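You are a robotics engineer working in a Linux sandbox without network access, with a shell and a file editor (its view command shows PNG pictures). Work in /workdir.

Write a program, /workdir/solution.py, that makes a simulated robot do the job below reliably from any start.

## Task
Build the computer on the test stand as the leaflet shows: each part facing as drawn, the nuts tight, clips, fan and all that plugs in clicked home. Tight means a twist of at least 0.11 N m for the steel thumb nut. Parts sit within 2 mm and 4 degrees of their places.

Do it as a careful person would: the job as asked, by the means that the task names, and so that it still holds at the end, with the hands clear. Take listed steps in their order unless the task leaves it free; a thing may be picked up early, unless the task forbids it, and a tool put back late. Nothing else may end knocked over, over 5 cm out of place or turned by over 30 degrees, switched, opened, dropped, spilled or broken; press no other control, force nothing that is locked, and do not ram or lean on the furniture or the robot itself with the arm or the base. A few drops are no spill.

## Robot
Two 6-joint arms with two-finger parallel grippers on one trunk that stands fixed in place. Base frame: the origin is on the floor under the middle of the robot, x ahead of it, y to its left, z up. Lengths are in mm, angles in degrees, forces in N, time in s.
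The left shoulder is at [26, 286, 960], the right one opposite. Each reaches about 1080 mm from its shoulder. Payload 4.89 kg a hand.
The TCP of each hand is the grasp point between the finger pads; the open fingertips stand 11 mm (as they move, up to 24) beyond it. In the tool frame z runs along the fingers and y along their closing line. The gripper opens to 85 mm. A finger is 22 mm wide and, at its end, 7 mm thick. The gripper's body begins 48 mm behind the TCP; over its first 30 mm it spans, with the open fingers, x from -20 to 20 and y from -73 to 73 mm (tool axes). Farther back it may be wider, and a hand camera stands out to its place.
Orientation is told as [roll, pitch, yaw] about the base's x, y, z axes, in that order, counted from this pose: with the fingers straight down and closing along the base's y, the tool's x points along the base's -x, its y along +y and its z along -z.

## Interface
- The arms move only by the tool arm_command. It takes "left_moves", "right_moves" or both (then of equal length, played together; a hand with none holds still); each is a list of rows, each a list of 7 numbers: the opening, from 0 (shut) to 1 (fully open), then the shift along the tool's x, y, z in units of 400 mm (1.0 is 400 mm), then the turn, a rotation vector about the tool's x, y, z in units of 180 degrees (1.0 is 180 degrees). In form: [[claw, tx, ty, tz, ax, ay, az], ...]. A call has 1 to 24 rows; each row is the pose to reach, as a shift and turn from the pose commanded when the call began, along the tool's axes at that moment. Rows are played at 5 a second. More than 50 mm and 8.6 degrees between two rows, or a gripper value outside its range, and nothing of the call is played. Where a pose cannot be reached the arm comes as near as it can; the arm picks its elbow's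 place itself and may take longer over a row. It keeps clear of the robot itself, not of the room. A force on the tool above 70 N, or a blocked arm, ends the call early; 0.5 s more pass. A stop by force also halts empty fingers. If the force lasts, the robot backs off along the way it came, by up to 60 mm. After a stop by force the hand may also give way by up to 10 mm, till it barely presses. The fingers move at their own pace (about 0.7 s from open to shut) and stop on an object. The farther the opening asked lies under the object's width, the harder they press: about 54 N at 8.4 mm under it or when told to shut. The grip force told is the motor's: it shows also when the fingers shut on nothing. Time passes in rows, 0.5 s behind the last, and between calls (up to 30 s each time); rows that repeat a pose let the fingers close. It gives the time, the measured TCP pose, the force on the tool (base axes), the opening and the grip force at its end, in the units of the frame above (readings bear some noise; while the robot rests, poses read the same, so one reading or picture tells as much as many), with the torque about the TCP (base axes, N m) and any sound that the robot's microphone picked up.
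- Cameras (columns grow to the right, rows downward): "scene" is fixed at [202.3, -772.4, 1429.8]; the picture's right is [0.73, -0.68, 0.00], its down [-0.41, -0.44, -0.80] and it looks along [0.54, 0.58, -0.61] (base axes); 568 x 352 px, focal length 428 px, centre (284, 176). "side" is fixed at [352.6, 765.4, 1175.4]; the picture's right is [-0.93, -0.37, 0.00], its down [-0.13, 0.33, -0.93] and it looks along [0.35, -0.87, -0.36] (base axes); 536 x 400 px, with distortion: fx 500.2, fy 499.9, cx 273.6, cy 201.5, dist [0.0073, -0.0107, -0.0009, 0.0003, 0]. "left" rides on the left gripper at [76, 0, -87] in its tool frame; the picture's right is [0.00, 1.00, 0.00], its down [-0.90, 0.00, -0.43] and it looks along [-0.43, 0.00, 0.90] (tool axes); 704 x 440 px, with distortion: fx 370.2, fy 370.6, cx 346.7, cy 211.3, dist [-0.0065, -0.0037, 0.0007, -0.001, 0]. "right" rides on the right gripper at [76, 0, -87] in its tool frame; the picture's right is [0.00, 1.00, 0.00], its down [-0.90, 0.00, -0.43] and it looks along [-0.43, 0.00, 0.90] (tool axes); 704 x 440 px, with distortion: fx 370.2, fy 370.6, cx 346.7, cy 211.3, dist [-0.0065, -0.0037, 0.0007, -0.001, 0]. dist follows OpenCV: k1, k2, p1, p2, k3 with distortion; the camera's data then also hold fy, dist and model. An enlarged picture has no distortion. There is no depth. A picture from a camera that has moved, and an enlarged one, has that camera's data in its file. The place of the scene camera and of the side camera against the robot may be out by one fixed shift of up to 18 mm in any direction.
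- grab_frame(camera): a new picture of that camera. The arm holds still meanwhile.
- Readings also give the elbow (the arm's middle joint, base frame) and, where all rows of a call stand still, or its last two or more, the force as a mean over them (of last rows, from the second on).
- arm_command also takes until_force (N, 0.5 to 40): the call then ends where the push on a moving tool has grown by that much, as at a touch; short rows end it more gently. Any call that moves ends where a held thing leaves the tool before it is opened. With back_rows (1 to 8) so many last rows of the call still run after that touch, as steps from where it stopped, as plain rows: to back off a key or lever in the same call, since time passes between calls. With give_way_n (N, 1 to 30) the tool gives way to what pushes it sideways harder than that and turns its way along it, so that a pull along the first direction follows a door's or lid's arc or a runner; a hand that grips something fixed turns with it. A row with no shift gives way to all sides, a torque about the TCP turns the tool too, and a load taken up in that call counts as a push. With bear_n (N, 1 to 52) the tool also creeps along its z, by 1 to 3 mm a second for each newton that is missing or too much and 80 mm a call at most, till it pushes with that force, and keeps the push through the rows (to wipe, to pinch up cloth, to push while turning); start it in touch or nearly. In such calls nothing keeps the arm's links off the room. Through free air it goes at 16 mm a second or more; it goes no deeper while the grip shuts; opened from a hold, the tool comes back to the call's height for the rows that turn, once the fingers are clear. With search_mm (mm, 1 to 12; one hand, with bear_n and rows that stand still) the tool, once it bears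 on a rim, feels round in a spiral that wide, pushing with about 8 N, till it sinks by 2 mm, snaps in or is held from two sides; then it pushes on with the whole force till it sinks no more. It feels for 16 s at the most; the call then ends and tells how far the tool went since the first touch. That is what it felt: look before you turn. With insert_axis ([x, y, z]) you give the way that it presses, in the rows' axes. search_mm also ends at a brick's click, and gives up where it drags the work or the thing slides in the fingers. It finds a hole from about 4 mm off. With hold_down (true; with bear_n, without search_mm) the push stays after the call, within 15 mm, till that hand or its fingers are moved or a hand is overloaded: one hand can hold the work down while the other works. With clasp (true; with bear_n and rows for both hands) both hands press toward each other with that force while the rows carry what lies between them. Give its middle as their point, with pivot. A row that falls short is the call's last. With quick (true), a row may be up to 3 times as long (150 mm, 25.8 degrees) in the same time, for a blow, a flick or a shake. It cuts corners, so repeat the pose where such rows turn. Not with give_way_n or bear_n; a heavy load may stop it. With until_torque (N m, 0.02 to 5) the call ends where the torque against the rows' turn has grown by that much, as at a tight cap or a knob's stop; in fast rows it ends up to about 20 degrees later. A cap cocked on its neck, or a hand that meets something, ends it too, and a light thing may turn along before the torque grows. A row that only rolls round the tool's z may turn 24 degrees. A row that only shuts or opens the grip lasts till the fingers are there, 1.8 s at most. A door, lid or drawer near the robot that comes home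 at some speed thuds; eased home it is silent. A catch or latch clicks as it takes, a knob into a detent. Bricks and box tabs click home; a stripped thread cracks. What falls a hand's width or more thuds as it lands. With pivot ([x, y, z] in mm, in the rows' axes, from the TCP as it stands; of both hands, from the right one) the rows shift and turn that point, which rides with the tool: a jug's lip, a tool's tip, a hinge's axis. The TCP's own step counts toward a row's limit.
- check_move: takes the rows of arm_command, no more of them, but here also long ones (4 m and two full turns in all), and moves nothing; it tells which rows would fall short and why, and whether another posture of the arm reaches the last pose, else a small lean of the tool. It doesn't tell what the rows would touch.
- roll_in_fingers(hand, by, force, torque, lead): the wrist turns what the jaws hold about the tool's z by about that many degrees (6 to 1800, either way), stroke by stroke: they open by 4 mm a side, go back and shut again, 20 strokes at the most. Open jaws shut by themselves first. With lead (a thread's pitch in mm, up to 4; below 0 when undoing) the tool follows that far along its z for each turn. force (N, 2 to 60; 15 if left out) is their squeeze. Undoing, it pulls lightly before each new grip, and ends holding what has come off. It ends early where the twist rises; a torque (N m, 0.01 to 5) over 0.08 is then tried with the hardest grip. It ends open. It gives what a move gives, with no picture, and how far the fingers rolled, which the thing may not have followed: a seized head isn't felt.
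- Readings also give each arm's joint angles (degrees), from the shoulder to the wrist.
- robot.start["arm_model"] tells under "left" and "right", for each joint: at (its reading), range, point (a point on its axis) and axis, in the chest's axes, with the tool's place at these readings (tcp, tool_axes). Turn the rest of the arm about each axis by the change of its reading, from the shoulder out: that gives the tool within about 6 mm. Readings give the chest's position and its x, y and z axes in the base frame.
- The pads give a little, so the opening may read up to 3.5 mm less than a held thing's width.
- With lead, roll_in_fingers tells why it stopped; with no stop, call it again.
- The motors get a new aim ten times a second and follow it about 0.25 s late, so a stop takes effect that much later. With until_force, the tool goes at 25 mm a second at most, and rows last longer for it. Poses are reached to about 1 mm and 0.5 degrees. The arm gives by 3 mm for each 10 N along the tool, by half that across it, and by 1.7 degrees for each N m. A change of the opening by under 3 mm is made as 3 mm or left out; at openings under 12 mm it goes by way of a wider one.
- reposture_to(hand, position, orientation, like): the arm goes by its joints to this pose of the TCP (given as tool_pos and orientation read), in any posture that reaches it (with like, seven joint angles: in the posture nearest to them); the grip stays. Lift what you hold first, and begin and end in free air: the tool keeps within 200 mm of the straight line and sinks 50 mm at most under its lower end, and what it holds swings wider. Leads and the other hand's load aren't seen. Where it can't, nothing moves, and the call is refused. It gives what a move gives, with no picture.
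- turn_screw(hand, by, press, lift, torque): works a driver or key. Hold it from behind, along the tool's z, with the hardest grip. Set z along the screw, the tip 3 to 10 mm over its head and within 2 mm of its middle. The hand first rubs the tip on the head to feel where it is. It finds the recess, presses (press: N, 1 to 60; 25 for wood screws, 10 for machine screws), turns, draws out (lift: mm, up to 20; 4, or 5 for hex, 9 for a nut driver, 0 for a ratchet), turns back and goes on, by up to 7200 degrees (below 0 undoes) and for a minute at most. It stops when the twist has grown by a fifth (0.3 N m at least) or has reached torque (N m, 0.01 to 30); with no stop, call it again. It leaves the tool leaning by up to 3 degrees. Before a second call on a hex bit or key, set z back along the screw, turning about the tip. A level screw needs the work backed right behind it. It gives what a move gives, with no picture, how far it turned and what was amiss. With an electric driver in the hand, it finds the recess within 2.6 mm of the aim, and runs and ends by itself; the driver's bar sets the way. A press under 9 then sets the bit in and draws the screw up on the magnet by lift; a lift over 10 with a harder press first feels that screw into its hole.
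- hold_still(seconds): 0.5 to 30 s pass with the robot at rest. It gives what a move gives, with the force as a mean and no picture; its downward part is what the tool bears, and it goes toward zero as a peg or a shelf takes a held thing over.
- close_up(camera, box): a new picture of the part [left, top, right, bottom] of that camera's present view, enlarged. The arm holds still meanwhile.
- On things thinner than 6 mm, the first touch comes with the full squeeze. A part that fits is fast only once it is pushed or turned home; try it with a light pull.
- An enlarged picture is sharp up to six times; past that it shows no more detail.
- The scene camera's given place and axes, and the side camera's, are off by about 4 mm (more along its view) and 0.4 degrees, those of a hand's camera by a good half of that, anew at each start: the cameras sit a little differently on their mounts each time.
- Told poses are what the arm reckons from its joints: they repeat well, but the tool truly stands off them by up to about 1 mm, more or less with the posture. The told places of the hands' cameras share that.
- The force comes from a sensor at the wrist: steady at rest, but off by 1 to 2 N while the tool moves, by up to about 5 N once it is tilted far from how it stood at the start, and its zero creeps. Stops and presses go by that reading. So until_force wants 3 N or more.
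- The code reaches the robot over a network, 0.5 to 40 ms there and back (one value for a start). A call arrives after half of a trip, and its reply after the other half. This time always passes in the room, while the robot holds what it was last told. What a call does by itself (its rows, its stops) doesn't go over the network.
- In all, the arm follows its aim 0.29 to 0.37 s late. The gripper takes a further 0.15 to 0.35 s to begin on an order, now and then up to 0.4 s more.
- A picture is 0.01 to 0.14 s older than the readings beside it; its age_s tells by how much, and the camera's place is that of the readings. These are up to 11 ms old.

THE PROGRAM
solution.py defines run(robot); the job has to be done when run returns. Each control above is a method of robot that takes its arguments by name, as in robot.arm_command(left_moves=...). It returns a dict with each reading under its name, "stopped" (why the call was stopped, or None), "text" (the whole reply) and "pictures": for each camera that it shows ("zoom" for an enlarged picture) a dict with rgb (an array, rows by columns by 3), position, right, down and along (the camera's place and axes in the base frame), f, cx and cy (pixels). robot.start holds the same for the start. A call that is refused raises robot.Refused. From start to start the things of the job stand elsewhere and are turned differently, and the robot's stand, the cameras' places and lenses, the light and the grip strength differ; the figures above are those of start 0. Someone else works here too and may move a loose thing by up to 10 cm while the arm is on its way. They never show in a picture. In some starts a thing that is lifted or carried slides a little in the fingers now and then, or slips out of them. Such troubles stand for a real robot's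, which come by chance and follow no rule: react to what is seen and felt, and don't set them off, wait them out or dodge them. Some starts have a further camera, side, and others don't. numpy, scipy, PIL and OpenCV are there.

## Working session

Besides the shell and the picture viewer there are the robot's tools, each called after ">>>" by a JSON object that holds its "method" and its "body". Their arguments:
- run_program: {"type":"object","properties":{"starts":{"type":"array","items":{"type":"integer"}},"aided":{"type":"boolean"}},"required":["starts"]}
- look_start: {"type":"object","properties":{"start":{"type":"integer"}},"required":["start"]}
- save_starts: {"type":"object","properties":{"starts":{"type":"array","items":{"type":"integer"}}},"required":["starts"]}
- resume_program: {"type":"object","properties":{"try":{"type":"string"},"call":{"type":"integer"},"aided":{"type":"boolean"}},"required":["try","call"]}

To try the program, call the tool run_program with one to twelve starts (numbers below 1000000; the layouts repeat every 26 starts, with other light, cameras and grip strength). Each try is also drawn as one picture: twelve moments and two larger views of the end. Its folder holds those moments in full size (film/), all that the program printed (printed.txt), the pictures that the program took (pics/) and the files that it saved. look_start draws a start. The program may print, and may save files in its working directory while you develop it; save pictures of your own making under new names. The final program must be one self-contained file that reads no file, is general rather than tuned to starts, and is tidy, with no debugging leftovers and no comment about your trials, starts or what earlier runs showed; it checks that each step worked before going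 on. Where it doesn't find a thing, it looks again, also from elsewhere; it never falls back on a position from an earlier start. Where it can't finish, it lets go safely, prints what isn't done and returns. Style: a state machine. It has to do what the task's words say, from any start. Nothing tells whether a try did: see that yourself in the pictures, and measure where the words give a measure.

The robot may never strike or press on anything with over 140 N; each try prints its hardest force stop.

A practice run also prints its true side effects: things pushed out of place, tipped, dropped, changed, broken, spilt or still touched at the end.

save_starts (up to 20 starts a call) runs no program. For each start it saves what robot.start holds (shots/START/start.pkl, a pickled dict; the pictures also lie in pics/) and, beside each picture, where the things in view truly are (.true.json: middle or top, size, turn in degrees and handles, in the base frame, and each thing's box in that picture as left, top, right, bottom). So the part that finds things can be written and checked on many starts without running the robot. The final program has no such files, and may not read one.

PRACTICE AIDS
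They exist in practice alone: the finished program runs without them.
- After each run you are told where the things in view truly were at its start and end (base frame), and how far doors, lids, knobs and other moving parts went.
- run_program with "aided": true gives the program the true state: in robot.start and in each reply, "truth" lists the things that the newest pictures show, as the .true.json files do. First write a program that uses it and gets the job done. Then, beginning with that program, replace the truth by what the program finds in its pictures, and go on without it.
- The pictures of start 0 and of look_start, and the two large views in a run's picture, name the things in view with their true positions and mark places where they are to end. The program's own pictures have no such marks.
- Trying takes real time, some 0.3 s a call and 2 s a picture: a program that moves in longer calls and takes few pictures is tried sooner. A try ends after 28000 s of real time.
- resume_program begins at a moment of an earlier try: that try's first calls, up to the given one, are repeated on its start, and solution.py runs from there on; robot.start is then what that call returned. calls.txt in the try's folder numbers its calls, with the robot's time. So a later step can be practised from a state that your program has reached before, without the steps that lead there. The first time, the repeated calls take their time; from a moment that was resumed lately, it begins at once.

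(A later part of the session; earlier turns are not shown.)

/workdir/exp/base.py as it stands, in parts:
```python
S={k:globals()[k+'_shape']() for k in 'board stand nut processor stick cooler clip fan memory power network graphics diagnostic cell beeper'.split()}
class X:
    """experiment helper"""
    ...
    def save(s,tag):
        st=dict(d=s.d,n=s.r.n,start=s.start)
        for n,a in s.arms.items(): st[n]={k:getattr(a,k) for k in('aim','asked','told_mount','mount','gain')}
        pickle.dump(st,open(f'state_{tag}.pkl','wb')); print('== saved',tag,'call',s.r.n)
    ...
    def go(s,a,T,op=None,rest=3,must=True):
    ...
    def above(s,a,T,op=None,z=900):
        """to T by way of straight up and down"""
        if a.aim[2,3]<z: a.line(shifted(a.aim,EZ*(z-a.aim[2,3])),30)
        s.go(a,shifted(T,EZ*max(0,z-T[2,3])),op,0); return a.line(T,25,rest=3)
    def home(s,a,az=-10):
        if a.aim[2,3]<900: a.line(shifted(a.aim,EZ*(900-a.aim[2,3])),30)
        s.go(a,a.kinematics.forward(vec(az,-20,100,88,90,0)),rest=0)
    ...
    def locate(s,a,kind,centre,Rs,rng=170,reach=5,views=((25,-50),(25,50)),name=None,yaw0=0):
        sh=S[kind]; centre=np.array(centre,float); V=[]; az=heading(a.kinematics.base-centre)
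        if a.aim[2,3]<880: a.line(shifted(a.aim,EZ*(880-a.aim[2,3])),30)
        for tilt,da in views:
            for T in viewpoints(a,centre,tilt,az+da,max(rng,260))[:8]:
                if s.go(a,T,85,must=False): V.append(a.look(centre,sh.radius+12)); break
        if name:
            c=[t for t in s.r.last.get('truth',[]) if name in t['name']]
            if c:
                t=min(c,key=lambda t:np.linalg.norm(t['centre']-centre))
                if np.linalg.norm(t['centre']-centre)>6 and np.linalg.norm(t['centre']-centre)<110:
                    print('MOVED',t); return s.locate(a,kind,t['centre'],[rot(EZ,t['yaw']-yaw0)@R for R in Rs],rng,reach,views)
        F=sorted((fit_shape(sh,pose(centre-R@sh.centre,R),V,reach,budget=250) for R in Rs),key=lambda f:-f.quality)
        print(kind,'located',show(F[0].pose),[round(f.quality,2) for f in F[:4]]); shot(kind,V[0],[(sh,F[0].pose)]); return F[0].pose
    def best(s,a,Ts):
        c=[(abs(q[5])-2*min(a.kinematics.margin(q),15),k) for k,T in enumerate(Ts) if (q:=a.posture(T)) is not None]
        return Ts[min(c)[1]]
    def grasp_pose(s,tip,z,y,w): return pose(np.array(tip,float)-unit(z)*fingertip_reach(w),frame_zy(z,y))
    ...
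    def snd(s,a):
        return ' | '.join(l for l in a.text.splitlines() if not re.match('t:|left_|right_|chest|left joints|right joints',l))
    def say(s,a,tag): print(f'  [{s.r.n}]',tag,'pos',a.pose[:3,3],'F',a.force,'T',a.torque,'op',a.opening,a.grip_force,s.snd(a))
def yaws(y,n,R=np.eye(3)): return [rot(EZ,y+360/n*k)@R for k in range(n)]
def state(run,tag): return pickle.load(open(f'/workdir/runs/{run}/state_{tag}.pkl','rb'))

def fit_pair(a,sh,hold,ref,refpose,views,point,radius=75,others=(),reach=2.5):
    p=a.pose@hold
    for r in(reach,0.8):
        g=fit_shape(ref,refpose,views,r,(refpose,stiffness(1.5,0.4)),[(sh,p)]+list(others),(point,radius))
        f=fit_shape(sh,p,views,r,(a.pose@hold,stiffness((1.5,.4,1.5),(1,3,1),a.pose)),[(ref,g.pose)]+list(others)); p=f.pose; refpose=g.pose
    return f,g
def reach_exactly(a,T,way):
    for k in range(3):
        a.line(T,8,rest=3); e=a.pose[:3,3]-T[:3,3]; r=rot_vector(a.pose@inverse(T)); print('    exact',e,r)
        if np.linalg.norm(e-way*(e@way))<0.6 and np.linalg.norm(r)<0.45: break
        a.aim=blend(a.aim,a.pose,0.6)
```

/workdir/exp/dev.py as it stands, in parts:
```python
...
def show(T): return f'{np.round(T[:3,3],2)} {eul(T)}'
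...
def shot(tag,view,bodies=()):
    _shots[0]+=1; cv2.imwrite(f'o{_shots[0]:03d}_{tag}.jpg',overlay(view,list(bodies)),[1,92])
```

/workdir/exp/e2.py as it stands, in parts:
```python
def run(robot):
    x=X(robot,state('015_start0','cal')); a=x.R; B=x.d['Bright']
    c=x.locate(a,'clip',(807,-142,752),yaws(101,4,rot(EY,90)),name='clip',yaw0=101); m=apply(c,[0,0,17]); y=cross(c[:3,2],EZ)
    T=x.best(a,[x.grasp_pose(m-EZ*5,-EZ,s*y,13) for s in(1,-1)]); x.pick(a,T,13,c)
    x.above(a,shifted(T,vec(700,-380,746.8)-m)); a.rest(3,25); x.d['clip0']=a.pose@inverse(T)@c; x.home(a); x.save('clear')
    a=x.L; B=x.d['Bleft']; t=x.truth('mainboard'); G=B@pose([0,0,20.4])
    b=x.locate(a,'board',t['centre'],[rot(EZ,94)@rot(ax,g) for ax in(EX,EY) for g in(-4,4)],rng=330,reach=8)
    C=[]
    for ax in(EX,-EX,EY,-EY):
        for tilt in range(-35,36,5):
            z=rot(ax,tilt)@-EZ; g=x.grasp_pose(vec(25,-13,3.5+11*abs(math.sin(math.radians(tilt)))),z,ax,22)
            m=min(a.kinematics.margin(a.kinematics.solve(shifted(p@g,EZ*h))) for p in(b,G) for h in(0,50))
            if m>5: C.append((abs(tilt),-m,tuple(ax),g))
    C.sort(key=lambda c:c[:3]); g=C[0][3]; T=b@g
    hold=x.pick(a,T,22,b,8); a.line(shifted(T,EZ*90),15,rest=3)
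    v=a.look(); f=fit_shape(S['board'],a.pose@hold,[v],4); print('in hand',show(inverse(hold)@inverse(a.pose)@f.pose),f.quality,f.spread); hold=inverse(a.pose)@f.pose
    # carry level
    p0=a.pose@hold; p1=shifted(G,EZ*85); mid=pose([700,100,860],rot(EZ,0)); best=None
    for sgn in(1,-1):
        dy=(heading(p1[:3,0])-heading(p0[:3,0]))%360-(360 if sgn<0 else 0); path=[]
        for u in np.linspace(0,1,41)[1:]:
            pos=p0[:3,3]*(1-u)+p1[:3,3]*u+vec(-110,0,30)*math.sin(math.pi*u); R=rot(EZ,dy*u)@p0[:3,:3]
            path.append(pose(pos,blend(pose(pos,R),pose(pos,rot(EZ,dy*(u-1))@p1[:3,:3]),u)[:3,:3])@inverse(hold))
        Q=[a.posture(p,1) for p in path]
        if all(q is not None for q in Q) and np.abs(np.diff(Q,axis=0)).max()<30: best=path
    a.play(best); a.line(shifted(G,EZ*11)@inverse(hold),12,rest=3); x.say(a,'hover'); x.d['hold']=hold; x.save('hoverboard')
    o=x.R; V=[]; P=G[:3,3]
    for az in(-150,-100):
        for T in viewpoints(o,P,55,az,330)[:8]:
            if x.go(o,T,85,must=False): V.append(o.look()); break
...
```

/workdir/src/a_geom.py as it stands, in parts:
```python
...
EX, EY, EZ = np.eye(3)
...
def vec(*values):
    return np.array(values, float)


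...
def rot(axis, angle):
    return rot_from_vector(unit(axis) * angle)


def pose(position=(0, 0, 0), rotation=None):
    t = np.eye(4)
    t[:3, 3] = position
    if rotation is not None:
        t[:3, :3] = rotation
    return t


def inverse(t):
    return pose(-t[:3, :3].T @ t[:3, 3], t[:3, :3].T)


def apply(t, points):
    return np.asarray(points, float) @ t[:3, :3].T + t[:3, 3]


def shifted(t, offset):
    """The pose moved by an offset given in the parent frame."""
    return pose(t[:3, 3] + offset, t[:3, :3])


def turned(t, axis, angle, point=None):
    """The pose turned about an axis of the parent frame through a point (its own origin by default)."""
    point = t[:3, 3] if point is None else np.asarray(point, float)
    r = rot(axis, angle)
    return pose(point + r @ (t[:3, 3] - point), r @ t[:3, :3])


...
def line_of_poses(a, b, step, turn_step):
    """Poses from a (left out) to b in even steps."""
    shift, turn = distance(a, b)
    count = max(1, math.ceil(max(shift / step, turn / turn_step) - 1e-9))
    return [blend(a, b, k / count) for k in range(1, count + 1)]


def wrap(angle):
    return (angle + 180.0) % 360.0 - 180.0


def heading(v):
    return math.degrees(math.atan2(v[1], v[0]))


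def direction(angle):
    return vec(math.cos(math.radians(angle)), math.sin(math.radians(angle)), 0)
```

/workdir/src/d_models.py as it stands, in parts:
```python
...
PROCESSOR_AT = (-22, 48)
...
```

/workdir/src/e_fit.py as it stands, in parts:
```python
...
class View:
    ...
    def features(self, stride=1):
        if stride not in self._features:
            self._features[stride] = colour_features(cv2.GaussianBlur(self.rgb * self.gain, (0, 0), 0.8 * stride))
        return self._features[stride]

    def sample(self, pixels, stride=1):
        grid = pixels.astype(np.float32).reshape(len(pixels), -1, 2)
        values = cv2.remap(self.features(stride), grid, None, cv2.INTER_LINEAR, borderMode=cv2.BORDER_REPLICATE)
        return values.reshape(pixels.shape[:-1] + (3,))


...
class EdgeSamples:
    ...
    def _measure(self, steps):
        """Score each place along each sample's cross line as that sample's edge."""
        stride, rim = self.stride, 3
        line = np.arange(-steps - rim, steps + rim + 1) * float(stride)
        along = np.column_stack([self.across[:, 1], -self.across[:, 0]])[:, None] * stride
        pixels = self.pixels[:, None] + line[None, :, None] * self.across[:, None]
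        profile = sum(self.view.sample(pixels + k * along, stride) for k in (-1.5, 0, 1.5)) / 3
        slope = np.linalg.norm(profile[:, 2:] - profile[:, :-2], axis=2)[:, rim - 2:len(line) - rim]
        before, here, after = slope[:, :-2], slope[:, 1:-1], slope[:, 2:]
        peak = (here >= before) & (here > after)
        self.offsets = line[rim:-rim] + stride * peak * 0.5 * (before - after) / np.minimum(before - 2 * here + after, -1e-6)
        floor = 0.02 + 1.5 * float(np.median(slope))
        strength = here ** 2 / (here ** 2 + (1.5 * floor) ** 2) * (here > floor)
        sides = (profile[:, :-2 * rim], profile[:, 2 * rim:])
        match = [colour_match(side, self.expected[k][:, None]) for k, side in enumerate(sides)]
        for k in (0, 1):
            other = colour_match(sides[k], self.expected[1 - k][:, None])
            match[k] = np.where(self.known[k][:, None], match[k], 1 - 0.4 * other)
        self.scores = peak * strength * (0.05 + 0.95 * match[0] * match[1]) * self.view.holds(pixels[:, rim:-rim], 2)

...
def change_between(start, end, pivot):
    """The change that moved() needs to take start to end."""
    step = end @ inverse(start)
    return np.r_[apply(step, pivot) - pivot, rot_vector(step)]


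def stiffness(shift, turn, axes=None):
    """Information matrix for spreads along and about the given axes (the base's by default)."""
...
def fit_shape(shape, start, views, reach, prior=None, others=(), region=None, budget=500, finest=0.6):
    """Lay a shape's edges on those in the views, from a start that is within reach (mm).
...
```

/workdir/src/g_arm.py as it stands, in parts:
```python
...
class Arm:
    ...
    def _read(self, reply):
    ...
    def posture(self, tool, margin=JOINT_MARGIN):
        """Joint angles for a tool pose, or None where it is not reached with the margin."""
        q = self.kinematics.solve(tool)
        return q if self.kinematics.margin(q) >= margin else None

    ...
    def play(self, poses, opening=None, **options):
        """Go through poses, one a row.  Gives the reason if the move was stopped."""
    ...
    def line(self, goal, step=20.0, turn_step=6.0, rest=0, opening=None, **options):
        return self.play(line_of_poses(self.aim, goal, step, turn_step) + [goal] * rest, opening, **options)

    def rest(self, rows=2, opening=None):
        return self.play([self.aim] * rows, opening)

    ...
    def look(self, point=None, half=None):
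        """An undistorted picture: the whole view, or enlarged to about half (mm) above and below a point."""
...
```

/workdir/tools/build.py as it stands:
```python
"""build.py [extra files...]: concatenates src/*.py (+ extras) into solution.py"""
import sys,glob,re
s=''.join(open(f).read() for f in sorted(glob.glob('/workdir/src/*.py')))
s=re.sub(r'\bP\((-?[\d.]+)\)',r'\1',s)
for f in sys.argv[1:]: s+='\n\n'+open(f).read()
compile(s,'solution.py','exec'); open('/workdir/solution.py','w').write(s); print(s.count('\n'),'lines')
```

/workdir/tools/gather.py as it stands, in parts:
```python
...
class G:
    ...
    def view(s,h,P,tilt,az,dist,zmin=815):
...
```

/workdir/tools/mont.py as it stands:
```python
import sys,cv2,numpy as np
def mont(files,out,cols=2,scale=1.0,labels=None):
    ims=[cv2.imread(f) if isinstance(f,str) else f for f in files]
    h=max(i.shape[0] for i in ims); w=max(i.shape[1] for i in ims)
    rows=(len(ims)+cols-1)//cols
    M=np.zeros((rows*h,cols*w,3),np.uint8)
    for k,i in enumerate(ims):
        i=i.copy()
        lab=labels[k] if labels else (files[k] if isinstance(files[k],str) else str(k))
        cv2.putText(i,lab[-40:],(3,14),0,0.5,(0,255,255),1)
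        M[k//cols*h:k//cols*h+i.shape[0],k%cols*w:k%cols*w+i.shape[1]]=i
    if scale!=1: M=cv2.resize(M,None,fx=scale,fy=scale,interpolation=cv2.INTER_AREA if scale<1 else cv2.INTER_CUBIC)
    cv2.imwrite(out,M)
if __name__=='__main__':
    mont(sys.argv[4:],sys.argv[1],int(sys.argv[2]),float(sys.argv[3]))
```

>>> {"method": "resume_program", "body": {"try": "015_start0", "call": 26, "aided": true}}

```text
start 0: the program crashed; ended at 92 s after 18 calls; force stops 0; side effects: none; picture: runs/020_start0/film.png
truly, at the start (base frame, mm): mainboard middle [836.0, 263.0, 766.0], turned 94.0 degrees; processor middle [699.0, 20.0, 756.0], turned 1.0 degrees; finned cooler middle [685.0, -168.0, 758.0], turned 89.0 degrees; steel thumb nut middle [649.0, 299.0, 745.0], turned 78.0 degrees; steel thumb nut middle [627.0, -105.0, 745.0], turned 45.0 degrees; steel thumb nut middle [637.0, 115.0, 745.0], turned 32.0 degrees; steel thumb nut middle [632.0, -62.0, 745.0], turned 166.0 degrees; storage stick middle [693.0, -298.0, 745.0], turned -86.0 degrees; cooler clip middle [807.0, -142.0, 752.0], turned 101.0 degrees; cooler clip middle [638.0, 160.0, 746.0], turned 169.0 degrees; cooler fan middle [676.0, -454.0, 747.0], turned 30.0 degrees; desktop memory module middle [890.0, -453.0, 764.0], turned -90.0 degrees; desktop memory module middle [890.0, -491.0, 764.0], turned -90.0 degrees; power module middle [924.0, -538.0, 745.0], turned -109.0 degrees; network card middle [1029.0, -461.0, 744.0], turned -151.0 degrees; graphics card middle [719.0, -553.0, 748.0], turned -20.0 degrees
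truly, at the end (base frame, mm): mainboard middle [836.0, 263.0, 766.0], turned 94.0 degrees; processor middle [699.0, 20.0, 756.0], turned 1.0 degrees; finned cooler middle [685.0, -168.0, 758.0], turned 89.0 degrees; steel thumb nut middle [649.0, 299.0, 745.0], turned 78.0 degrees; steel thumb nut middle [627.0, -105.0, 745.0], turned 45.0 degrees; steel thumb nut middle [637.0, 115.0, 745.0], turned 32.0 degrees; steel thumb nut middle [632.0, -62.0, 745.0], turned 166.0 degrees; storage stick middle [693.0, -298.0, 745.0], turned -86.0 degrees; cooler clip middle [859.0, -119.0, 753.0], turned 22.0 degrees; cooler clip middle [638.0, 160.0, 746.0], turned 169.0 degrees; cooler fan middle [676.0, -454.0, 747.0], turned 30.0 degrees; desktop memory module middle [890.0, -453.0, 764.0], turned -90.0 degrees; desktop memory module middle [890.0, -491.0, 764.0], turned -90.0 degrees; power module middle [924.0, -538.0, 745.0], turned -109.0 degrees; network card middle [1029.0, -461.0, 744.0], turned -151.0 degrees; graphics card middle [719.0, -553.0, 748.0], turned -20.0 degrees
clip located [ 810.23 -158.65  752.79] [ 74.03  89.18 174.78] [0.92, 0.7, 0.0, 0.0]
  grip 0.0 41.8 F [0.4 0.1 0.2] err [-0.46 -0.05 -0.05]
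== saved clear call 40
board located [835.36 261.48 753.88] [ 1.07  4.8  94.12] [0.3, 0.3, 0.3, 0.29]
Traceback (most recent call last):
  File "solution.py", line 1210, in run
    hold=x.pick(a,T,22,b,8); a.line(shifted(T,EZ*90),15,rest=3)
  File "solution.py", line 1173, in pick
    s.above(a,shifted(T,-T[:3,2]*25),min(85,w+extra)); st=a.line(T,8,rest=2,until_force=8)
    ~~~~~~~^^^^^^^^^^^^^^^^^^^^^^^^^^^^^^^^^^^^^^^^^^
  File "solution.py", line 1133, in above
    s.go(a,shifted(T,EZ*max(0,z-T[2,3])),op,0); return a.line(T,25,rest=3)
    ~~~~^^^^^^^^^^^^^^^^^^^^^^^^^^^^^^^^^^^^^^
  File "solution.py", line 1125, in go
    if must: raise RuntimeError('no route '+show(T))
             ^^^^^^^^^^^^^^^^^^^^^^^^^^^^^^^^^^^^^^^
RuntimeError: no route [863.94 292.94 900.  ] [-174.86  -21.   -177.72]
```

```bash
cd /workdir; python - <<'EOF'
s=open('exp/base.py').read()
s=s.replace("        if a.aim[2,3]<z: a.line(shifted(a.aim,EZ*(z-a.aim[2,3])),30)\n        s.go(a,shifted(T,EZ*max(0,z-T[2,3])),op,0); return a.line(T,25,rest=3)",
"""        s.up(a,z)
        while a.posture(shifted(T,EZ*max(0,z-T[2,3]))) is None and z>T[2,3]: z-=10
        s.go(a,shifted(T,EZ*max(0,z-T[2,3])),op,0); return a.line(T,25,rest=3)
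    def up(s,a,z):
        while z>a.aim[2,3] and a.posture(shifted(a.aim,EZ*(z-a.aim[2,3]))) is None: z-=10
        if a.aim[2,3]<z: a.line(shifted(a.aim,EZ*(z-a.aim[2,3])),30)""")
s=s.replace("if a.aim[2,3]<900: a.line(shifted(a.aim,EZ*(900-a.aim[2,3])),30)","s.up(a,900)").replace("if a.aim[2,3]<880: a.line(shifted(a.aim,EZ*(880-a.aim[2,3])),30)","s.up(a,880)")
open('exp/base.py','w').write(s)
s=open('exp/e2.py').read()
s=s.replace("(807,-142,752),yaws(101,4,rot(EY,90)),name='clip',yaw0=101)","(859,-119,753),yaws(22,4,rot(EY,90)))")
s=s.replace("x=X(robot,state('015_start0','cal'))","x=X(robot,state('020_start0','clear'))").replace("a=x.R; B=x.d['Bright']\n","a=x.R; B=x.d['Bright']; a.rest(3,85)\n")
s=s.replace("a.line(shifted(T,EZ*90),15,rest=3)","a.line(shifted(T,EZ*60),15,rest=3)").replace("p1=shifted(G,EZ*85)","p1=shifted(G,EZ*55)").replace("vec(-110,0,30)","vec(-130,0,40)")
open('exp/e2.py','w').write(s)
EOF
python tools/build.py exp/dev.py exp/base.py exp/e2.py
```

```text
1241 lines
```

>>> {"method": "resume_program", "body": {"try": "020_start0", "call": 40, "aided": true}}

```text
start 0: the program ran to its end; ended at 175 s after 43 calls; force stops 0; side effects: none; picture: runs/021_start0/film.png
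truly, at the start (base frame, mm): mainboard middle [836.0, 263.0, 766.0], turned 94.0 degrees; processor middle [699.0, 20.0, 756.0], turned 1.0 degrees; finned cooler middle [685.0, -168.0, 758.0], turned 89.0 degrees; steel thumb nut middle [649.0, 299.0, 745.0], turned 78.0 degrees; steel thumb nut middle [627.0, -105.0, 745.0], turned 45.0 degrees; steel thumb nut middle [637.0, 115.0, 745.0], turned 32.0 degrees; steel thumb nut middle [632.0, -62.0, 745.0], turned 166.0 degrees; storage stick middle [693.0, -298.0, 745.0], turned -86.0 degrees; cooler clip middle [807.0, -142.0, 752.0], turned 101.0 degrees; cooler clip middle [638.0, 160.0, 746.0], turned 169.0 degrees; cooler fan middle [676.0, -454.0, 747.0], turned 30.0 degrees; desktop memory module middle [890.0, -453.0, 764.0], turned -90.0 degrees; desktop memory module middle [890.0, -491.0, 764.0], turned -90.0 degrees; power module middle [924.0, -538.0, 745.0], turned -109.0 degrees; network card middle [1029.0, -461.0, 744.0], turned -151.0 degrees; graphics card middle [719.0, -553.0, 748.0], turned -20.0 degrees
truly, at the end (base frame, mm): mainboard middle [865.0, -120.0, 773.0], turned -90.0 degrees; processor middle [699.0, 20.0, 756.0], turned 1.0 degrees; finned cooler middle [685.0, -168.0, 758.0], turned 89.0 degrees; steel thumb nut middle [649.0, 299.0, 745.0], turned 78.0 degrees; steel thumb nut middle [627.0, -105.0, 745.0], turned 45.0 degrees; steel thumb nut middle [637.0, 115.0, 745.0], turned 32.0 degrees; steel thumb nut middle [632.0, -62.0, 745.0], turned 166.0 degrees; storage stick middle [693.0, -298.0, 745.0], turned -86.0 degrees; cooler clip middle [699.0, -381.0, 747.0], turned 22.0 degrees; cooler clip middle [638.0, 160.0, 746.0], turned 169.0 degrees; cooler fan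 middle [676.0, -454.0, 747.0], turned 30.0 degrees; desktop memory module middle [890.0, -453.0, 764.0], turned -90.0 degrees; desktop memory module middle [890.0, -491.0, 764.0], turned -90.0 degrees; power module middle [924.0, -538.0, 745.0], turned -109.0 degrees; network card middle [1029.0, -461.0, 744.0], turned -151.0 degrees; graphics card middle [719.0, -553.0, 748.0], turned -20.0 degrees
clip located [ 865.36 -134.58  753.86] [-86.84  86.68  25.5 ] [0.82, 0.62, 0.04, 0.03]
  grip 12.7 53.7 F [0.6 0.1 0.1] err [-0.09 -0.35 -0.11]
== saved clear call 55
board located [835.35 261.76 753.95] [ 1.07  4.83 94.11] [0.28, 0.28, 0.28, 0.27]
  grip 21.9 53.5 F [-1.   1.6  0.2] err [ 0.29 -0.15  0.39]
in hand [-0.2  -0.41 -0.55] [-0.24 -0.02 -0.04] 0.40913195576253913 [0.16 0.17 0.21 0.2  0.29 0.11]
  [68] hover pos [ 842.2 -145.3  801.8] F [ 0.8  0.7 -2.8] T [-0.26  0.27 -0.04] op 21.9 54.0 
== saved hoverboard call 68
board [ 864.3  -120.23  771.01] [  0.49  -0.15 -90.18] 0.2312891818061839 [0.32 0.26 0.34 0.23 0.29 0.21] 
stand [ 863.81 -120.47  738.74] [  0.96  -0.48 -90.28] 0.6942573621851781 [0.18 0.18 0.37 0.18 0.17 0.1 ] 
own [ 863.51 -120.32  771.12] [  0.14  -0.05 -90.08]
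rel [ 0.02  1.02 32.26] [-0.47  0.33  0.1 ]
    exact [-0.01  0.44  0.3 ] [ 0.14 -0.03  0.03]
  [73] aligned pos [ 841.  -144.7  802.2] F [ 1.8  0.8 -3.4] T [-0.25  0.35 -0.08] op 21.9 54.1 
  [74] down pos [ 842.2 -144.5  796.7] F [ 3.4  0.1 -4.2] T [-0.2   0.24  0.14] op 21.9 54.0 stopped in row 6 (left hand): the force on the tool changed by as much as was asked; the commanded pose now lies on the row's line, as far along as the tool got
board in stand [-0.44  0.97 26.87] [-0.17 -0.6   0.46]
resync (2.3777915382030415, 0.8047312014071372)
seated [-0.02  0.14 21.28] [-0.34 -0.34  0.18] 0.21019605625651097
== saved seated call 83
```

```bash
cd /workdir; ls runs/021_start0/*.jpg; python tools/mont.py v/a.png 2 1.3 runs/021_start0/o00[2345]*.jpg
```

```text
runs/021_start0/o001_clip.jpg
runs/021_start0/o002_board.jpg
runs/021_start0/o003_obs.jpg
runs/021_start0/o004_obs.jpg
runs/021_start0/o005_seated.jpg
```

View /workdir/v/a.png

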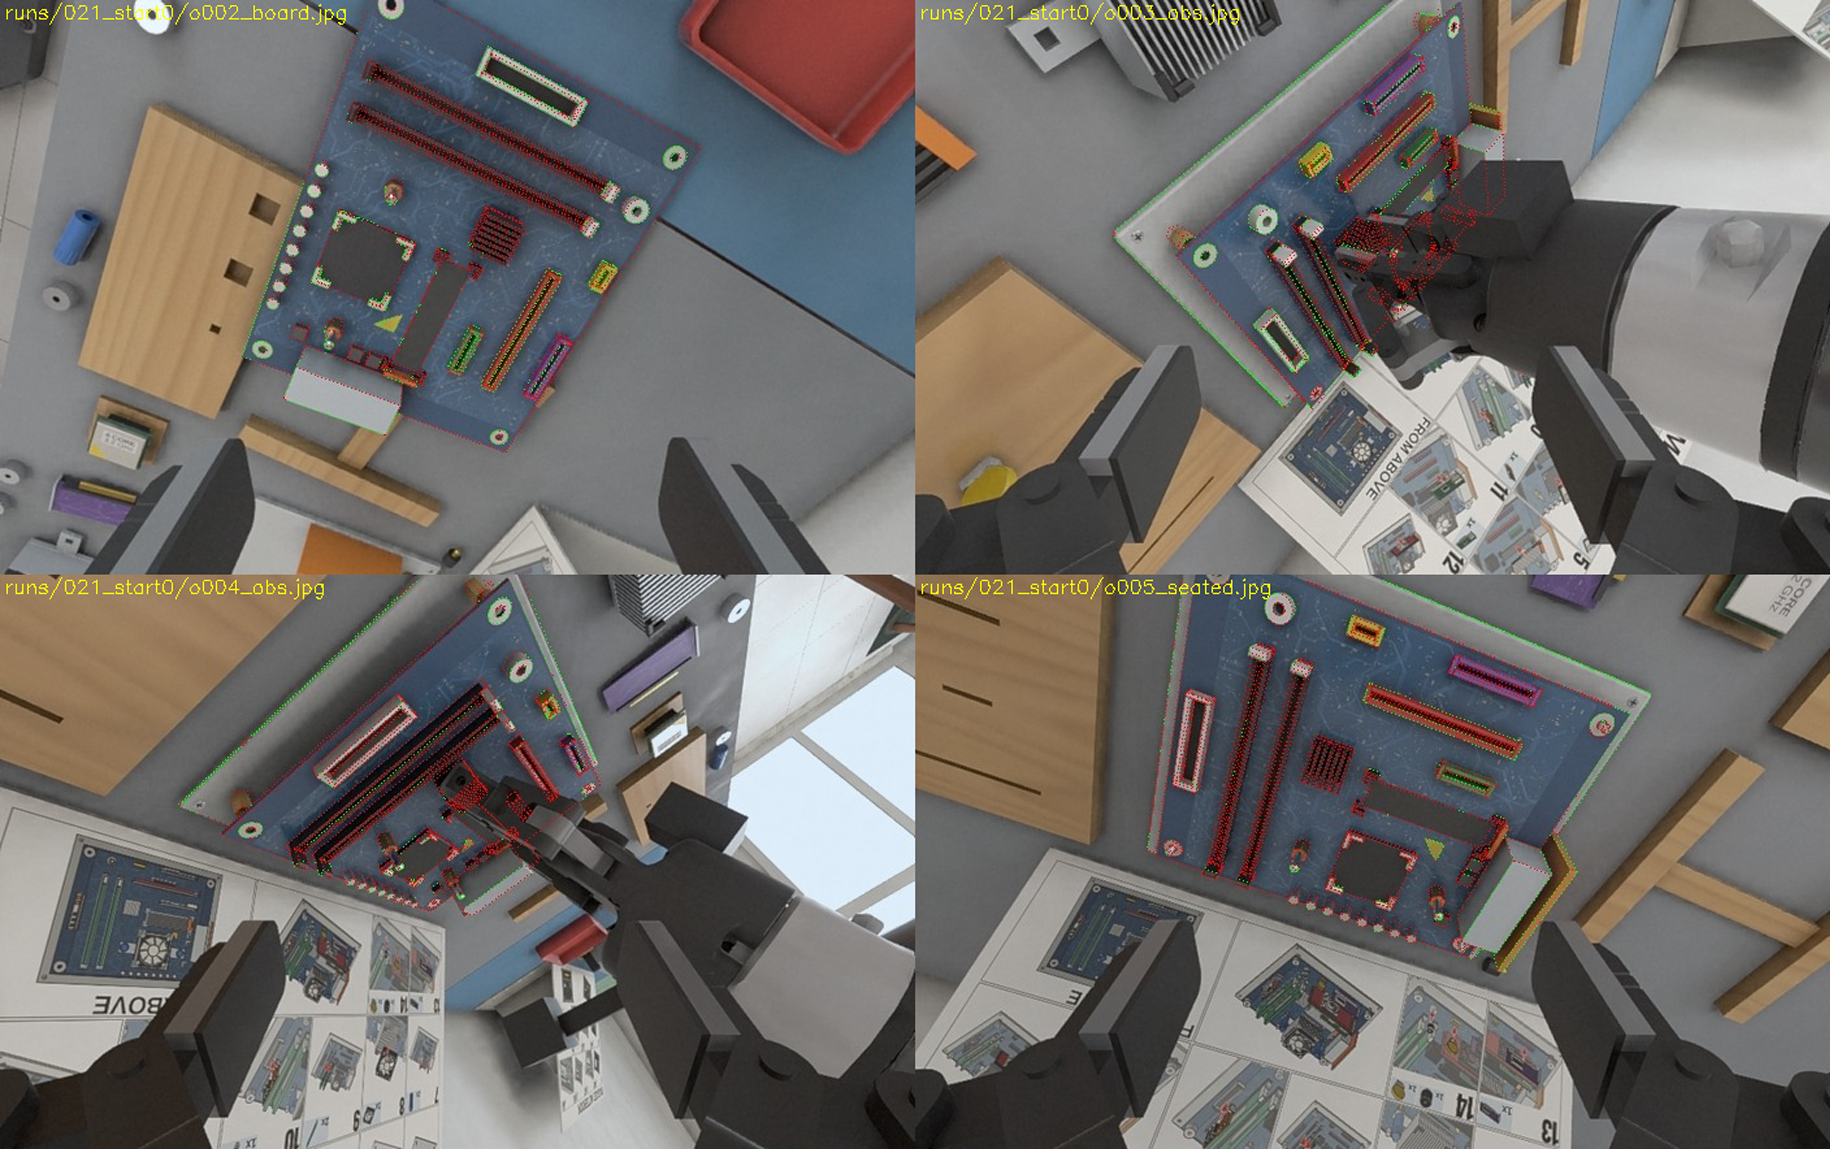

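```bash
cd /workdir; python - <<'EOF'
s=open('src/e_fit.py').read()
s=s.replace("floor = 0.02 + 1.5 * float(np.median(slope))","floor = 0.02 + 2 * self.view.grain(stride)")
s=s.replace("    def sample(self, pixels, stride=1):",'''    def grain(self, stride):
        """The size of feature steps that noise makes."""
        rows = self.features(stride)[::8]
        return float(np.percentile(np.linalg.norm(rows[:, 2 * stride:] - rows[:, :-2 * stride], axis=2), 50))

    def sample(self, pixels, stride=1):''')
open('src/e_fit.py','w').write(s)
EOF
cat >> exp/base.py <<'EOF'
def near_pick(x,a,kind,name,centre,Rs,grasps,w,extra=10,grip=0,lift=40):
    """grasps: list of tool poses in the part frame"""
    sh=S[kind]
    for k in range(3):
        p=x.locate(a,kind,centre,Rs) if k==0 else p
        C=[g for g in grasps(p) if a.posture(p@g) is not None]; T=x.best(a,[p@g for g in C])
        x.above(a,shifted(T,EZ*30),min(85,w+extra)); v=a.look(apply(p,sh.centre),sh.radius+12); f=fit_shape(sh,p,[v],2,(p,stiffness(1,1)))
        print('  near',np.round(f.quality,2),change_between(p,f.pose,apply(p,sh.centre)))
        if f.quality>0.3: break
        t=min([t for t in x.r.last['truth'] if name in t['name']] or [None],key=lambda t:t and np.linalg.norm(t['centre']-np.array(centre))); print('MOVED',t)
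        if t: centre=t['centre']; p=x.locate(a,kind,centre,[rot(EZ,t['yaw']+k*90) for k in range(4)])
    T=f.pose@inverse(p)@T; st=a.line(T,8,rest=2,until_force=8)
    if st: print('pick stop',st,a.pose[:3,3]-T[:3,3])
    a.rest(4,grip); hold=inverse(a.pose)@f.pose; x.say(a,'grip')
    st=a.line(shifted(T,EZ*8),2,until_force=25); x.say(a,'lifted'); a.line(shifted(T,EZ*lift),15)
    return hold
def hover(x,a,kind,hold,seat,h,others=(),sym=(0,),radius=75):
    sh=S[kind]; b=x.d['board']
    opts=[b@seat@pose(rotation=rot(EZ,y)) for y in sym]; T=x.best(a,[shifted(G,EZ*h)@inverse(hold) for G in opts]); rel=inverse(b)@shifted(T@hold,-EZ*h)
    x.above(a,T,z=T[2,3]+60); P=apply(b@rel,[0,0,h/2+4]); v=a.look(P,max(45,sh.radius*.8))
    f,g=fit_pair(a,sh,hold,S['board'],b,[v],P,radius,[(S[k],b@t) for k,t in x.d.get('in',[])]); shot(kind+'_hover',v,[(sh,f.pose),(S['board'],g.pose)])
    print('  part',np.round(f.quality,2),show(inverse(hold)@inverse(a.pose)@f.pose),f.spread,'\n  board',np.round(g.quality,2),change_between(b,g.pose,P),g.spread)
    hold=inverse(a.pose)@f.pose; G=g.pose@rel; reach_exactly(a,shifted(G,EZ*h)@inverse(hold),-EZ); return hold,G
def push(x,a,hold,G,forces=(4,10,15),depth=14):
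    for F in forces:
        p=apply(inverse(G),(a.pose@hold)[:3,3]); st=a.line(shifted(a.aim,-EZ*(p[2]+depth)),3,until_force=F)
        print(f'  [{x.r.n}] push',F,'at',apply(inverse(G),(a.pose@hold)[:3,3]),'F',a.force,'T',a.torque,x.snd(a)[:200].replace('the force on the tool changed by as much as was asked; the commanded pose now lies on the row\'s line, as far along as the tool got',''))
def check(x,a,kind,G,w):
    a.rest(3,min(85,w+8)); a.line(shifted(a.aim,EZ*25),12,rest=3); v=a.look(apply(G,S[kind].centre),max(45,S[kind].radius*.8)); b=x.d['board']
    f=fit_shape(S[kind],G,[v],3,(G,stiffness((.4,.4,3),(2,2,1))),[(S['board'],b)]); g=fit_shape(S['board'],b,[v],2,(b,stiffness(1.5,.4)),[(S[kind],f.pose)],(G[:3,3],75))
    print('  seated',kind,show(inverse(g.pose)@f.pose),np.round([f.quality,g.quality],2)); shot(kind+'_in',v,[(S[kind],f.pose),(S['board'],g.pose)]); x.d.setdefault('in',[]).append((kind,inverse(g.pose)@f.pose))
EOF
cat > exp/e4.py <<'EOF'
def run(robot):
    x=X(robot,state('021_start0','seated')); a=x.R; x.d['board']=x.d['Bright']@pose([0,0,20.4])
    def nutg(p): return [x.grasp_pose((0,0,1.5),-EZ,direction(y),16) for y in range(0,360,30)]
    hold=near_pick(x,a,'nut','nut',(627,-105,745),yaws(0,1),nutg,16)
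    hold,G=hover(x,a,'nut',hold,pose([103,-83,0]),12,sym=range(0,360,30)); x.d['hold']=hold; x.d['G']=G; x.save('nuthover')
    push(x,a,hold,G,(4,)); x.save('nuttouch')
    for k in range(4):
        rep=x.r.roll_in_fingers(hand='right',by=1000,force=15,torque=0.15,lead=0.7); a._read(rep); a.aim=a.pose; a.asked=a.opening
        print('  at',apply(inverse(G),(a.pose@hold)[:3,3]),heading(a.pose[:3,1]),'t',rep['t']); x.say(a,'roll')
        v=a.look(G[:3,3],25); f=fit_shape(S['nut'],G@pose([0,0,3]),[v],4,(G,stiffness((.3,.3,5),(2,2,1)))); print('  nut',apply(inverse(G),f.pose[:3,3]),f.quality); shot('roll',v,[(S['nut'],f.pose)])
        if 'twist' in rep['text'] and 'no stop' not in rep['text'] and k>0 and f.pose[2,3]-G[2,3]<0.7: break
    a.rest(3,30); x.up(a,850); x.save('nut1')
EOF
python tools/build.py exp/dev.py exp/base.py exp/e4.py
```

```text
1247 lines
```

>>> {"method": "resume_program", "body": {"try": "021_start0", "call": 83, "aided": true}}

```text
start 0: the program ran to its end; ended at 365 s after 27 calls; force stops 0; side effects: none; picture: runs/022_start0/film.png
truly, at the start (base frame, mm): mainboard middle [836.0, 263.0, 766.0], turned 94.0 degrees; processor middle [699.0, 20.0, 756.0], turned 1.0 degrees; finned cooler middle [685.0, -168.0, 758.0], turned 89.0 degrees; steel thumb nut middle [649.0, 299.0, 745.0], turned 78.0 degrees; steel thumb nut middle [627.0, -105.0, 745.0], turned 45.0 degrees; steel thumb nut middle [637.0, 115.0, 745.0], turned 32.0 degrees; steel thumb nut middle [632.0, -62.0, 745.0], turned 166.0 degrees; storage stick middle [693.0, -298.0, 745.0], turned -86.0 degrees; cooler clip middle [807.0, -142.0, 752.0], turned 101.0 degrees; cooler clip middle [638.0, 160.0, 746.0], turned 169.0 degrees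; cooler fan middle [676.0, -454.0, 747.0], turned 30.0 degrees; desktop memory module middle [890.0, -453.0, 764.0], turned -90.0 degrees; desktop memory module middle [890.0, -491.0, 764.0], turned -90.0 degrees; power module middle [924.0, -538.0, 745.0], turned -109.0 degrees; network card middle [1029.0, -461.0, 744.0], turned -151.0 degrees; graphics card middle [719.0, -553.0, 748.0], turned -20.0 degrees
truly, at the end (base frame, mm): mainboard middle [865.0, -120.0, 773.0], turned -90.0 degrees; processor middle [699.0, 20.0, 756.0], turned 1.0 degrees; finned cooler middle [685.0, -168.0, 758.0], turned 89.0 degrees; steel thumb nut middle [649.0, 299.0, 745.0], turned 78.0 degrees; steel thumb nut middle [782.0, -223.0, 765.0], turned 29.0 degrees; steel thumb nut middle [637.0, 115.0, 745.0], turned 32.0 degrees; steel thumb nut middle [632.0, -62.0, 745.0], turned 166.0 degrees; storage stick middle [693.0, -298.0, 745.0], turned -86.0 degrees; cooler clip middle [699.0, -381.0, 747.0], turned 22.0 degrees; cooler clip middle [638.0, 160.0, 746.0], turned 169.0 degrees; cooler fan middle [676.0, -454.0, 747.0], turned 30.0 degrees; desktop memory module middle [890.0, -453.0, 764.0], turned -90.0 degrees; desktop memory module middle [890.0, -491.0, 764.0], turned -90.0 degrees; power module middle [924.0, -538.0, 745.0], turned -109.0 degrees; network card middle [1029.0, -461.0, 744.0], turned -151.0 degrees; graphics card middle [719.0, -553.0, 748.0], turned -20.0 degrees
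nut located [ 626.55 -104.1   740.3 ] [-0.12  0.16  0.11] [0.91]
  near 0.9 [ 0.51 -0.41 -0.03  0.22 -0.15 -0.04]
  [92] grip pos [ 626.7 -103.3  766.8] F [ 0.4 -0.1  0.7] T [-0.02  0.02 -0.01] op 14.9 53.6 
  [93] lifted pos [ 627.  -103.3  774.8] F [ 0.7 -0.3 -0.6] T [ 0.04  0.06 -0.02] op 14.9 53.9 
  part 0.65 [-0.98  0.92  0.04] [ 0.09 -0.17  0.04] [0.34 0.07 0.46 0.65 0.56 0.96] 
  board 0.77 [-0.13 -0.48  1.14 -0.17  0.15  0.15] [0.15 0.13 0.31 0.24 0.21 0.14]
    exact [-0.6   0.75  0.16] [ 0.17 -0.35 -0.26]
    exact [0.2  0.15 0.26] [0.17 0.36 0.23]
    exact [0.1  0.15 0.26] [-0.23 -0.04 -0.26]
== saved nuthover call 101
  [102] push 4 at [ 0.1  -0.11  4.26] F [0.9 0.2 0.8] T [-0.04  0.11  0.02] stopped in row 5 (right hand): 
== saved nuttouch call 102
  at [-0.01  0.49  2.86] -10.700000000000008 t 267.1
  [103] roll pos [ 781.8 -223.3  790.2] F [ 0.3 -0.3  0.3] T [ 0.07 -0.01  0.  ] op 22.7 0.1 fingers rolled: 1000.0 | strokes: 7
  nut [-0.49  0.19  1.79] 0.5328620820858818
  at [0.24 0.25 1.57] -60.60488687971602 t 328.5
  [105] roll pos [ 781.1 -223.3  788.9] F [ 0.7  0.7 -0.3] T [-0.11  0.06  0.  ] op 22.7 0.0 fingers rolled: 950.0 | strokes: 6
  nut [-0.51  0.52 -0.24] 0.5376324103055661
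  at [-0.52 -0.52  1.45] 96.20209436532873 t 361.9
  [107] roll pos [ 781.3 -223.3  788.8] F [ 0.6  0.4 -0.3] T [-0.05  0.03  0.  ] op 22.7 0.1 fingers rolled: 204.0 | strokes: 4 | stopped: the twist at the wrist rose to the torque asked for
  nut [-0.02  0.06  0.13] 0.6666691004066302
== saved nut1 call 110
```

```bash
cd /workdir; cat > exp/e5.py <<'EOF'
def run(robot):
    x=X(robot,state('022_start0','nut1')); a=x.R; x.d['in']=[('nut',pose([103,-83,0]))]
    def nutg(p): return [x.grasp_pose((0,0,1.5),-EZ,direction(y),16) for y in range(0,360,30)]
    hold=near_pick(x,a,'nut','nut',(632,-62,745),yaws(0,1),nutg,16)
    hold,G=hover(x,a,'nut',hold,pose([-103,-83,0]),12,sym=range(0,360,30))
    push(x,a,hold,G,(4,)); c=G[:3,3]
    def stroke(T,ang,step,grip,**k):
        P=[turned(T,EZ,-t,c) for t in np.linspace(0,ang,math.ceil(ang/step)+1)[1:]]
        a.play([T]*3,grip); t0=a.torque[2]; st=a.play(P+[P[-1]]*2,**k); return st,t0
    T=a.aim; st,_=stroke(T,90,20,None); x.say(a,'first'); a.rest(3,21)
    T=x.grasp_pose(c+EZ*2.0,-EZ,T[:3,1],16); T=turned(T,EZ,40,c); a.line(T,8,8)
    for k in range(26):
        st,t0=stroke(T,120,20,12.5,until_torque=0.1); print(k,'t',x.r.last['t'],'turn',round(wrap(heading(T[:3,1])-heading(a.pose[:3,1]))),t0,a.torque,a.force,a.opening,a.grip_force,x.snd(a)[:90])
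        if st: break
        a.play([a.aim]*3+line_of_poses(a.aim,T,20,20)+[T],21)
        if k%4==0:
            v=a.look(G[:3,3],25); f=fit_shape(S['nut'],G@pose([0,0,3]),[v],4,(G,stiffness((.3,.3,5),(2,2,1)))); print('  nut',apply(inverse(G),f.pose[:3,3]),f.quality)
    a.rest(3,21); a.line(T,8,8); a.rest(4,0); x.save('nut2snug')
    for k in range(1,16):
        ang=[0,2,4,6,9,12,16,20,25,30,40,50,70,90,120,150][k]; a.line(turned(T,EZ,-ang,c),8,5,rest=3); print(ang,round(wrap(heading(T[:3,1])-heading(a.pose[:3,1])),1),a.torque,a.force,x.snd(a))
    a.rest(3,30); x.up(a,850)
    def two(w,z,ax): return lambda p:[x.grasp_pose((0,0,z),-EZ,s*k,w) for s in(1,-1) for k in ax]
    hold=near_pick(x,a,'processor','processor',(699,20,755.5),yaws(1,4),two(37.5,0.8,(EX,EY)),37.5)
    hold,G=hover(x,a,'processor',hold,pose([*PROCESSOR_AT,3]),7); push(x,a,hold,G,(4,10)); check(x,a,'processor',G,37.5); x.save('cpu')
EOF
python tools/build.py exp/dev.py exp/base.py exp/e5.py
```

```text
1259 lines
```

>>> {"method": "resume_program", "body": {"try": "022_start0", "call": 110, "aided": true}}

```text
start 0: the program ran to its end; ended at 596 s after 123 calls; force stops 0; side effects: none; picture: runs/023_start0/film.png
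truly, at the start (base frame, mm): mainboard middle [836.0, 263.0, 766.0], turned 94.0 degrees; processor middle [699.0, 20.0, 756.0], turned 1.0 degrees; finned cooler middle [685.0, -168.0, 758.0], turned 89.0 degrees; steel thumb nut middle [649.0, 299.0, 745.0], turned 78.0 degrees; steel thumb nut middle [627.0, -105.0, 745.0], turned 45.0 degrees; steel thumb nut middle [637.0, 115.0, 745.0], turned 32.0 degrees; steel thumb nut middle [632.0, -62.0, 745.0], turned 166.0 degrees; storage stick middle [693.0, -298.0, 745.0], turned -86.0 degrees; cooler clip middle [807.0, -142.0, 752.0], turned 101.0 degrees; cooler clip middle [638.0, 160.0, 746.0], turned 169.0 degrees; cooler fan middle [676.0, -454.0, 747.0], turned 30.0 degrees; desktop memory module middle [890.0, -453.0, 764.0], turned -90.0 degrees; desktop memory module middle [890.0, -491.0, 764.0], turned -90.0 degrees; power module middle [924.0, -538.0, 745.0], turned -109.0 degrees; network card middle [1029.0, -461.0, 744.0], turned -151.0 degrees; graphics card middle [719.0, -553.0, 748.0], turned -20.0 degrees
truly, at the end (base frame, mm): mainboard middle [865.0, -120.0, 773.0], turned -90.0 degrees; processor middle [912.0, -98.0, 767.0], turned -90.0 degrees; finned cooler middle [685.0, -168.0, 758.0], turned 89.0 degrees; steel thumb nut middle [649.0, 299.0, 745.0], turned 78.0 degrees; steel thumb nut middle [782.0, -223.0, 765.0], turned 29.0 degrees; steel thumb nut middle [637.0, 115.0, 745.0], turned 32.0 degrees; steel thumb nut middle [782.0, -17.0, 765.0], turned 133.0 degrees; storage stick middle [693.0, -298.0, 745.0], turned -86.0 degrees; cooler clip middle [699.0, -381.0, 747.0], turned 22.0 degrees; cooler clip middle [638.0, 160.0, 746.0], turned 169.0 degrees; cooler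 fan middle [676.0, -454.0, 747.0], turned 30.0 degrees; desktop memory module middle [890.0, -453.0, 764.0], turned -90.0 degrees; desktop memory module middle [890.0, -491.0, 764.0], turned -90.0 degrees; power module middle [924.0, -538.0, 745.0], turned -109.0 degrees; network card middle [1029.0, -461.0, 744.0], turned -151.0 degrees; graphics card middle [719.0, -553.0, 748.0], turned -20.0 degrees
 ] [ 4.   1.6 -0.1] 15.9 16.6 
  nut [0.72 0.16 3.18] 0.6559511444220093
9 t 469.3 turn 120 0.0 [ 0.1  -0.05  0.01] [ 3.7  1.9 -0.1] 14.9 16.0 
10 t 476.9 turn 120 0.02 [ 0.07 -0.05  0.01] [ 3.3  1.  -0.6] 15.7 16.3 
11 t 483.8 turn 120 0.0 [ 0.08 -0.13  0.  ] [ 3.5  1.6 -0.5] 15.9 16.9 
12 t 492.2 turn 120 -0.03 [ 0.11 -0.01  0.01] [ 3.7  1.5 -0.7] 14.9 16.6 
  nut [0.7  0.14 1.84] 0.6295453799145574
13 t 499.3 turn 120 0.02 [ 0.07 -0.06  0.02] [ 3.6  2.1 -0.2] 15.7 15.9 
14 t 506.6 turn 120 -0.01 [0.05 0.04 0.02] [ 3.8  1.8 -0.6] 15.9 17.2 
15 t 514.6 turn 120 -0.03 [ 0.11  0.01 -0.02] [ 3.   1.4 -0.9] 14.9 16.0 
16 t 521.1 turn 120 0.01 [0.1 0.  0. ] [ 3.6  0.7 -0.6] 15.7 16.2 
  nut [0.49 0.15 0.68] 0.5989120700847109
17 t 527.0 turn 55 -0.01 [ 0.04  0.1  -0.14] [ 0.  -1.4  0. ] 14.9 16.2 stopped in row 5 (right hand): the torque grew by the amount asked; the commanded pose is 
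== saved nut2snug call 193
2 1.9 [ 0.23 -0.16 -0.05] [ 0.4 -0.6 -1. ] 
4 3.8 [ 0.1   0.02 -0.03] [ 1.2  0.1 -0.6] 
6 6.0 [ 0.07  0.11 -0.08] [ 0.8 -0.2 -0.9] 
9 8.8 [ 0.    0.09 -0.01] [ 0.  -0.4  0. ] 
12 11.5 [ 0.08 -0.12  0.08] [ 0.7 -0.1 -0.7] 
16 15.6 [-0.07  0.02  0.13] [ 0.6 -0.1 -0.3] 
20 19.5 [0.02 0.14 0.16] [ 1.  -0.2 -0.9] 
25 24.4 [ 0.08 -0.01  0.16] [ 0.1 -0.6 -0.8] 
30 29.4 [-0.16  0.05  0.17] [ 0.8 -0.1 -0.3] 
40 39.3 [ 0.23 -0.03  0.19] [ 0.3 -0.9 -0.6] 
50 49.2 [ 0.31 -0.01  0.2 ] [-0.1 -1.6 -0.2] 
70 69.5 [-0.13  0.05  0.05] [ 1.4 -0.3 -0.5] 
90 89.8 [ 0.03  0.08 -0.05] [ 1.7 -0.1 -0.6] 
120 119.5 [ 0.22 -0.08  0.07] [-0.4 -1.  -0.1] 
150 149.1 [ 0.04 -0.15  0.2 ] [ 1.   0.3 -0.8] 
processor located [698.81  20.42 754.15] [-1.24  1.65  0.61] [0.69, 0.61, 0.6, 0.6]
  near 0.74 [ 0.17 -0.28 -0.82  0.63  0.35 -0.02]
  [220] grip pos [700.3  20.4 778.7] F [-0.6 -1.1  3.6] T [ 0.14 -0.02 -0.01] op 33.2 53.9 
  [221] lifted pos [700.3  20.5 784.7] F [ 0.9  0.6 -1.4] T [-0.05  0.12  0.  ] op 33.2 53.4 
  part 0.55 [ 0.36 -0.19  0.29] [-0.33 -0.24 -0.6 ] [0.09 0.27 0.4  0.44 0.64 0.38] 
  board 0.57 [-0.71 -0.18  0.16 -0.51  0.16  0.15] [0.06 0.09 0.14 0.13 0.13 0.08]
    exact [0.91 1.16 0.06] [-0.21 -0.12  0.14]
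    exact [ 0.11  0.16 -0.14] [0.18 0.19 0.14]
  [229] push 4 at [-0.02  0.53  2.86] F [ 1.1 -0.8 -0.4] T [0.05 0.12 0.  ] stopped in row 3 (right hand): 
  [230] push 10 at [1.01 0.15 1.36] F [ 0.2 -2.5 -0.8] T [-0.02  0.06 -0.02] stopped in row 4 (right hand): 
  seated processor [-22.36  47.6    3.93] [-1.37  0.85  0.34] [0.61 0.63]
== saved cpu call 233
```

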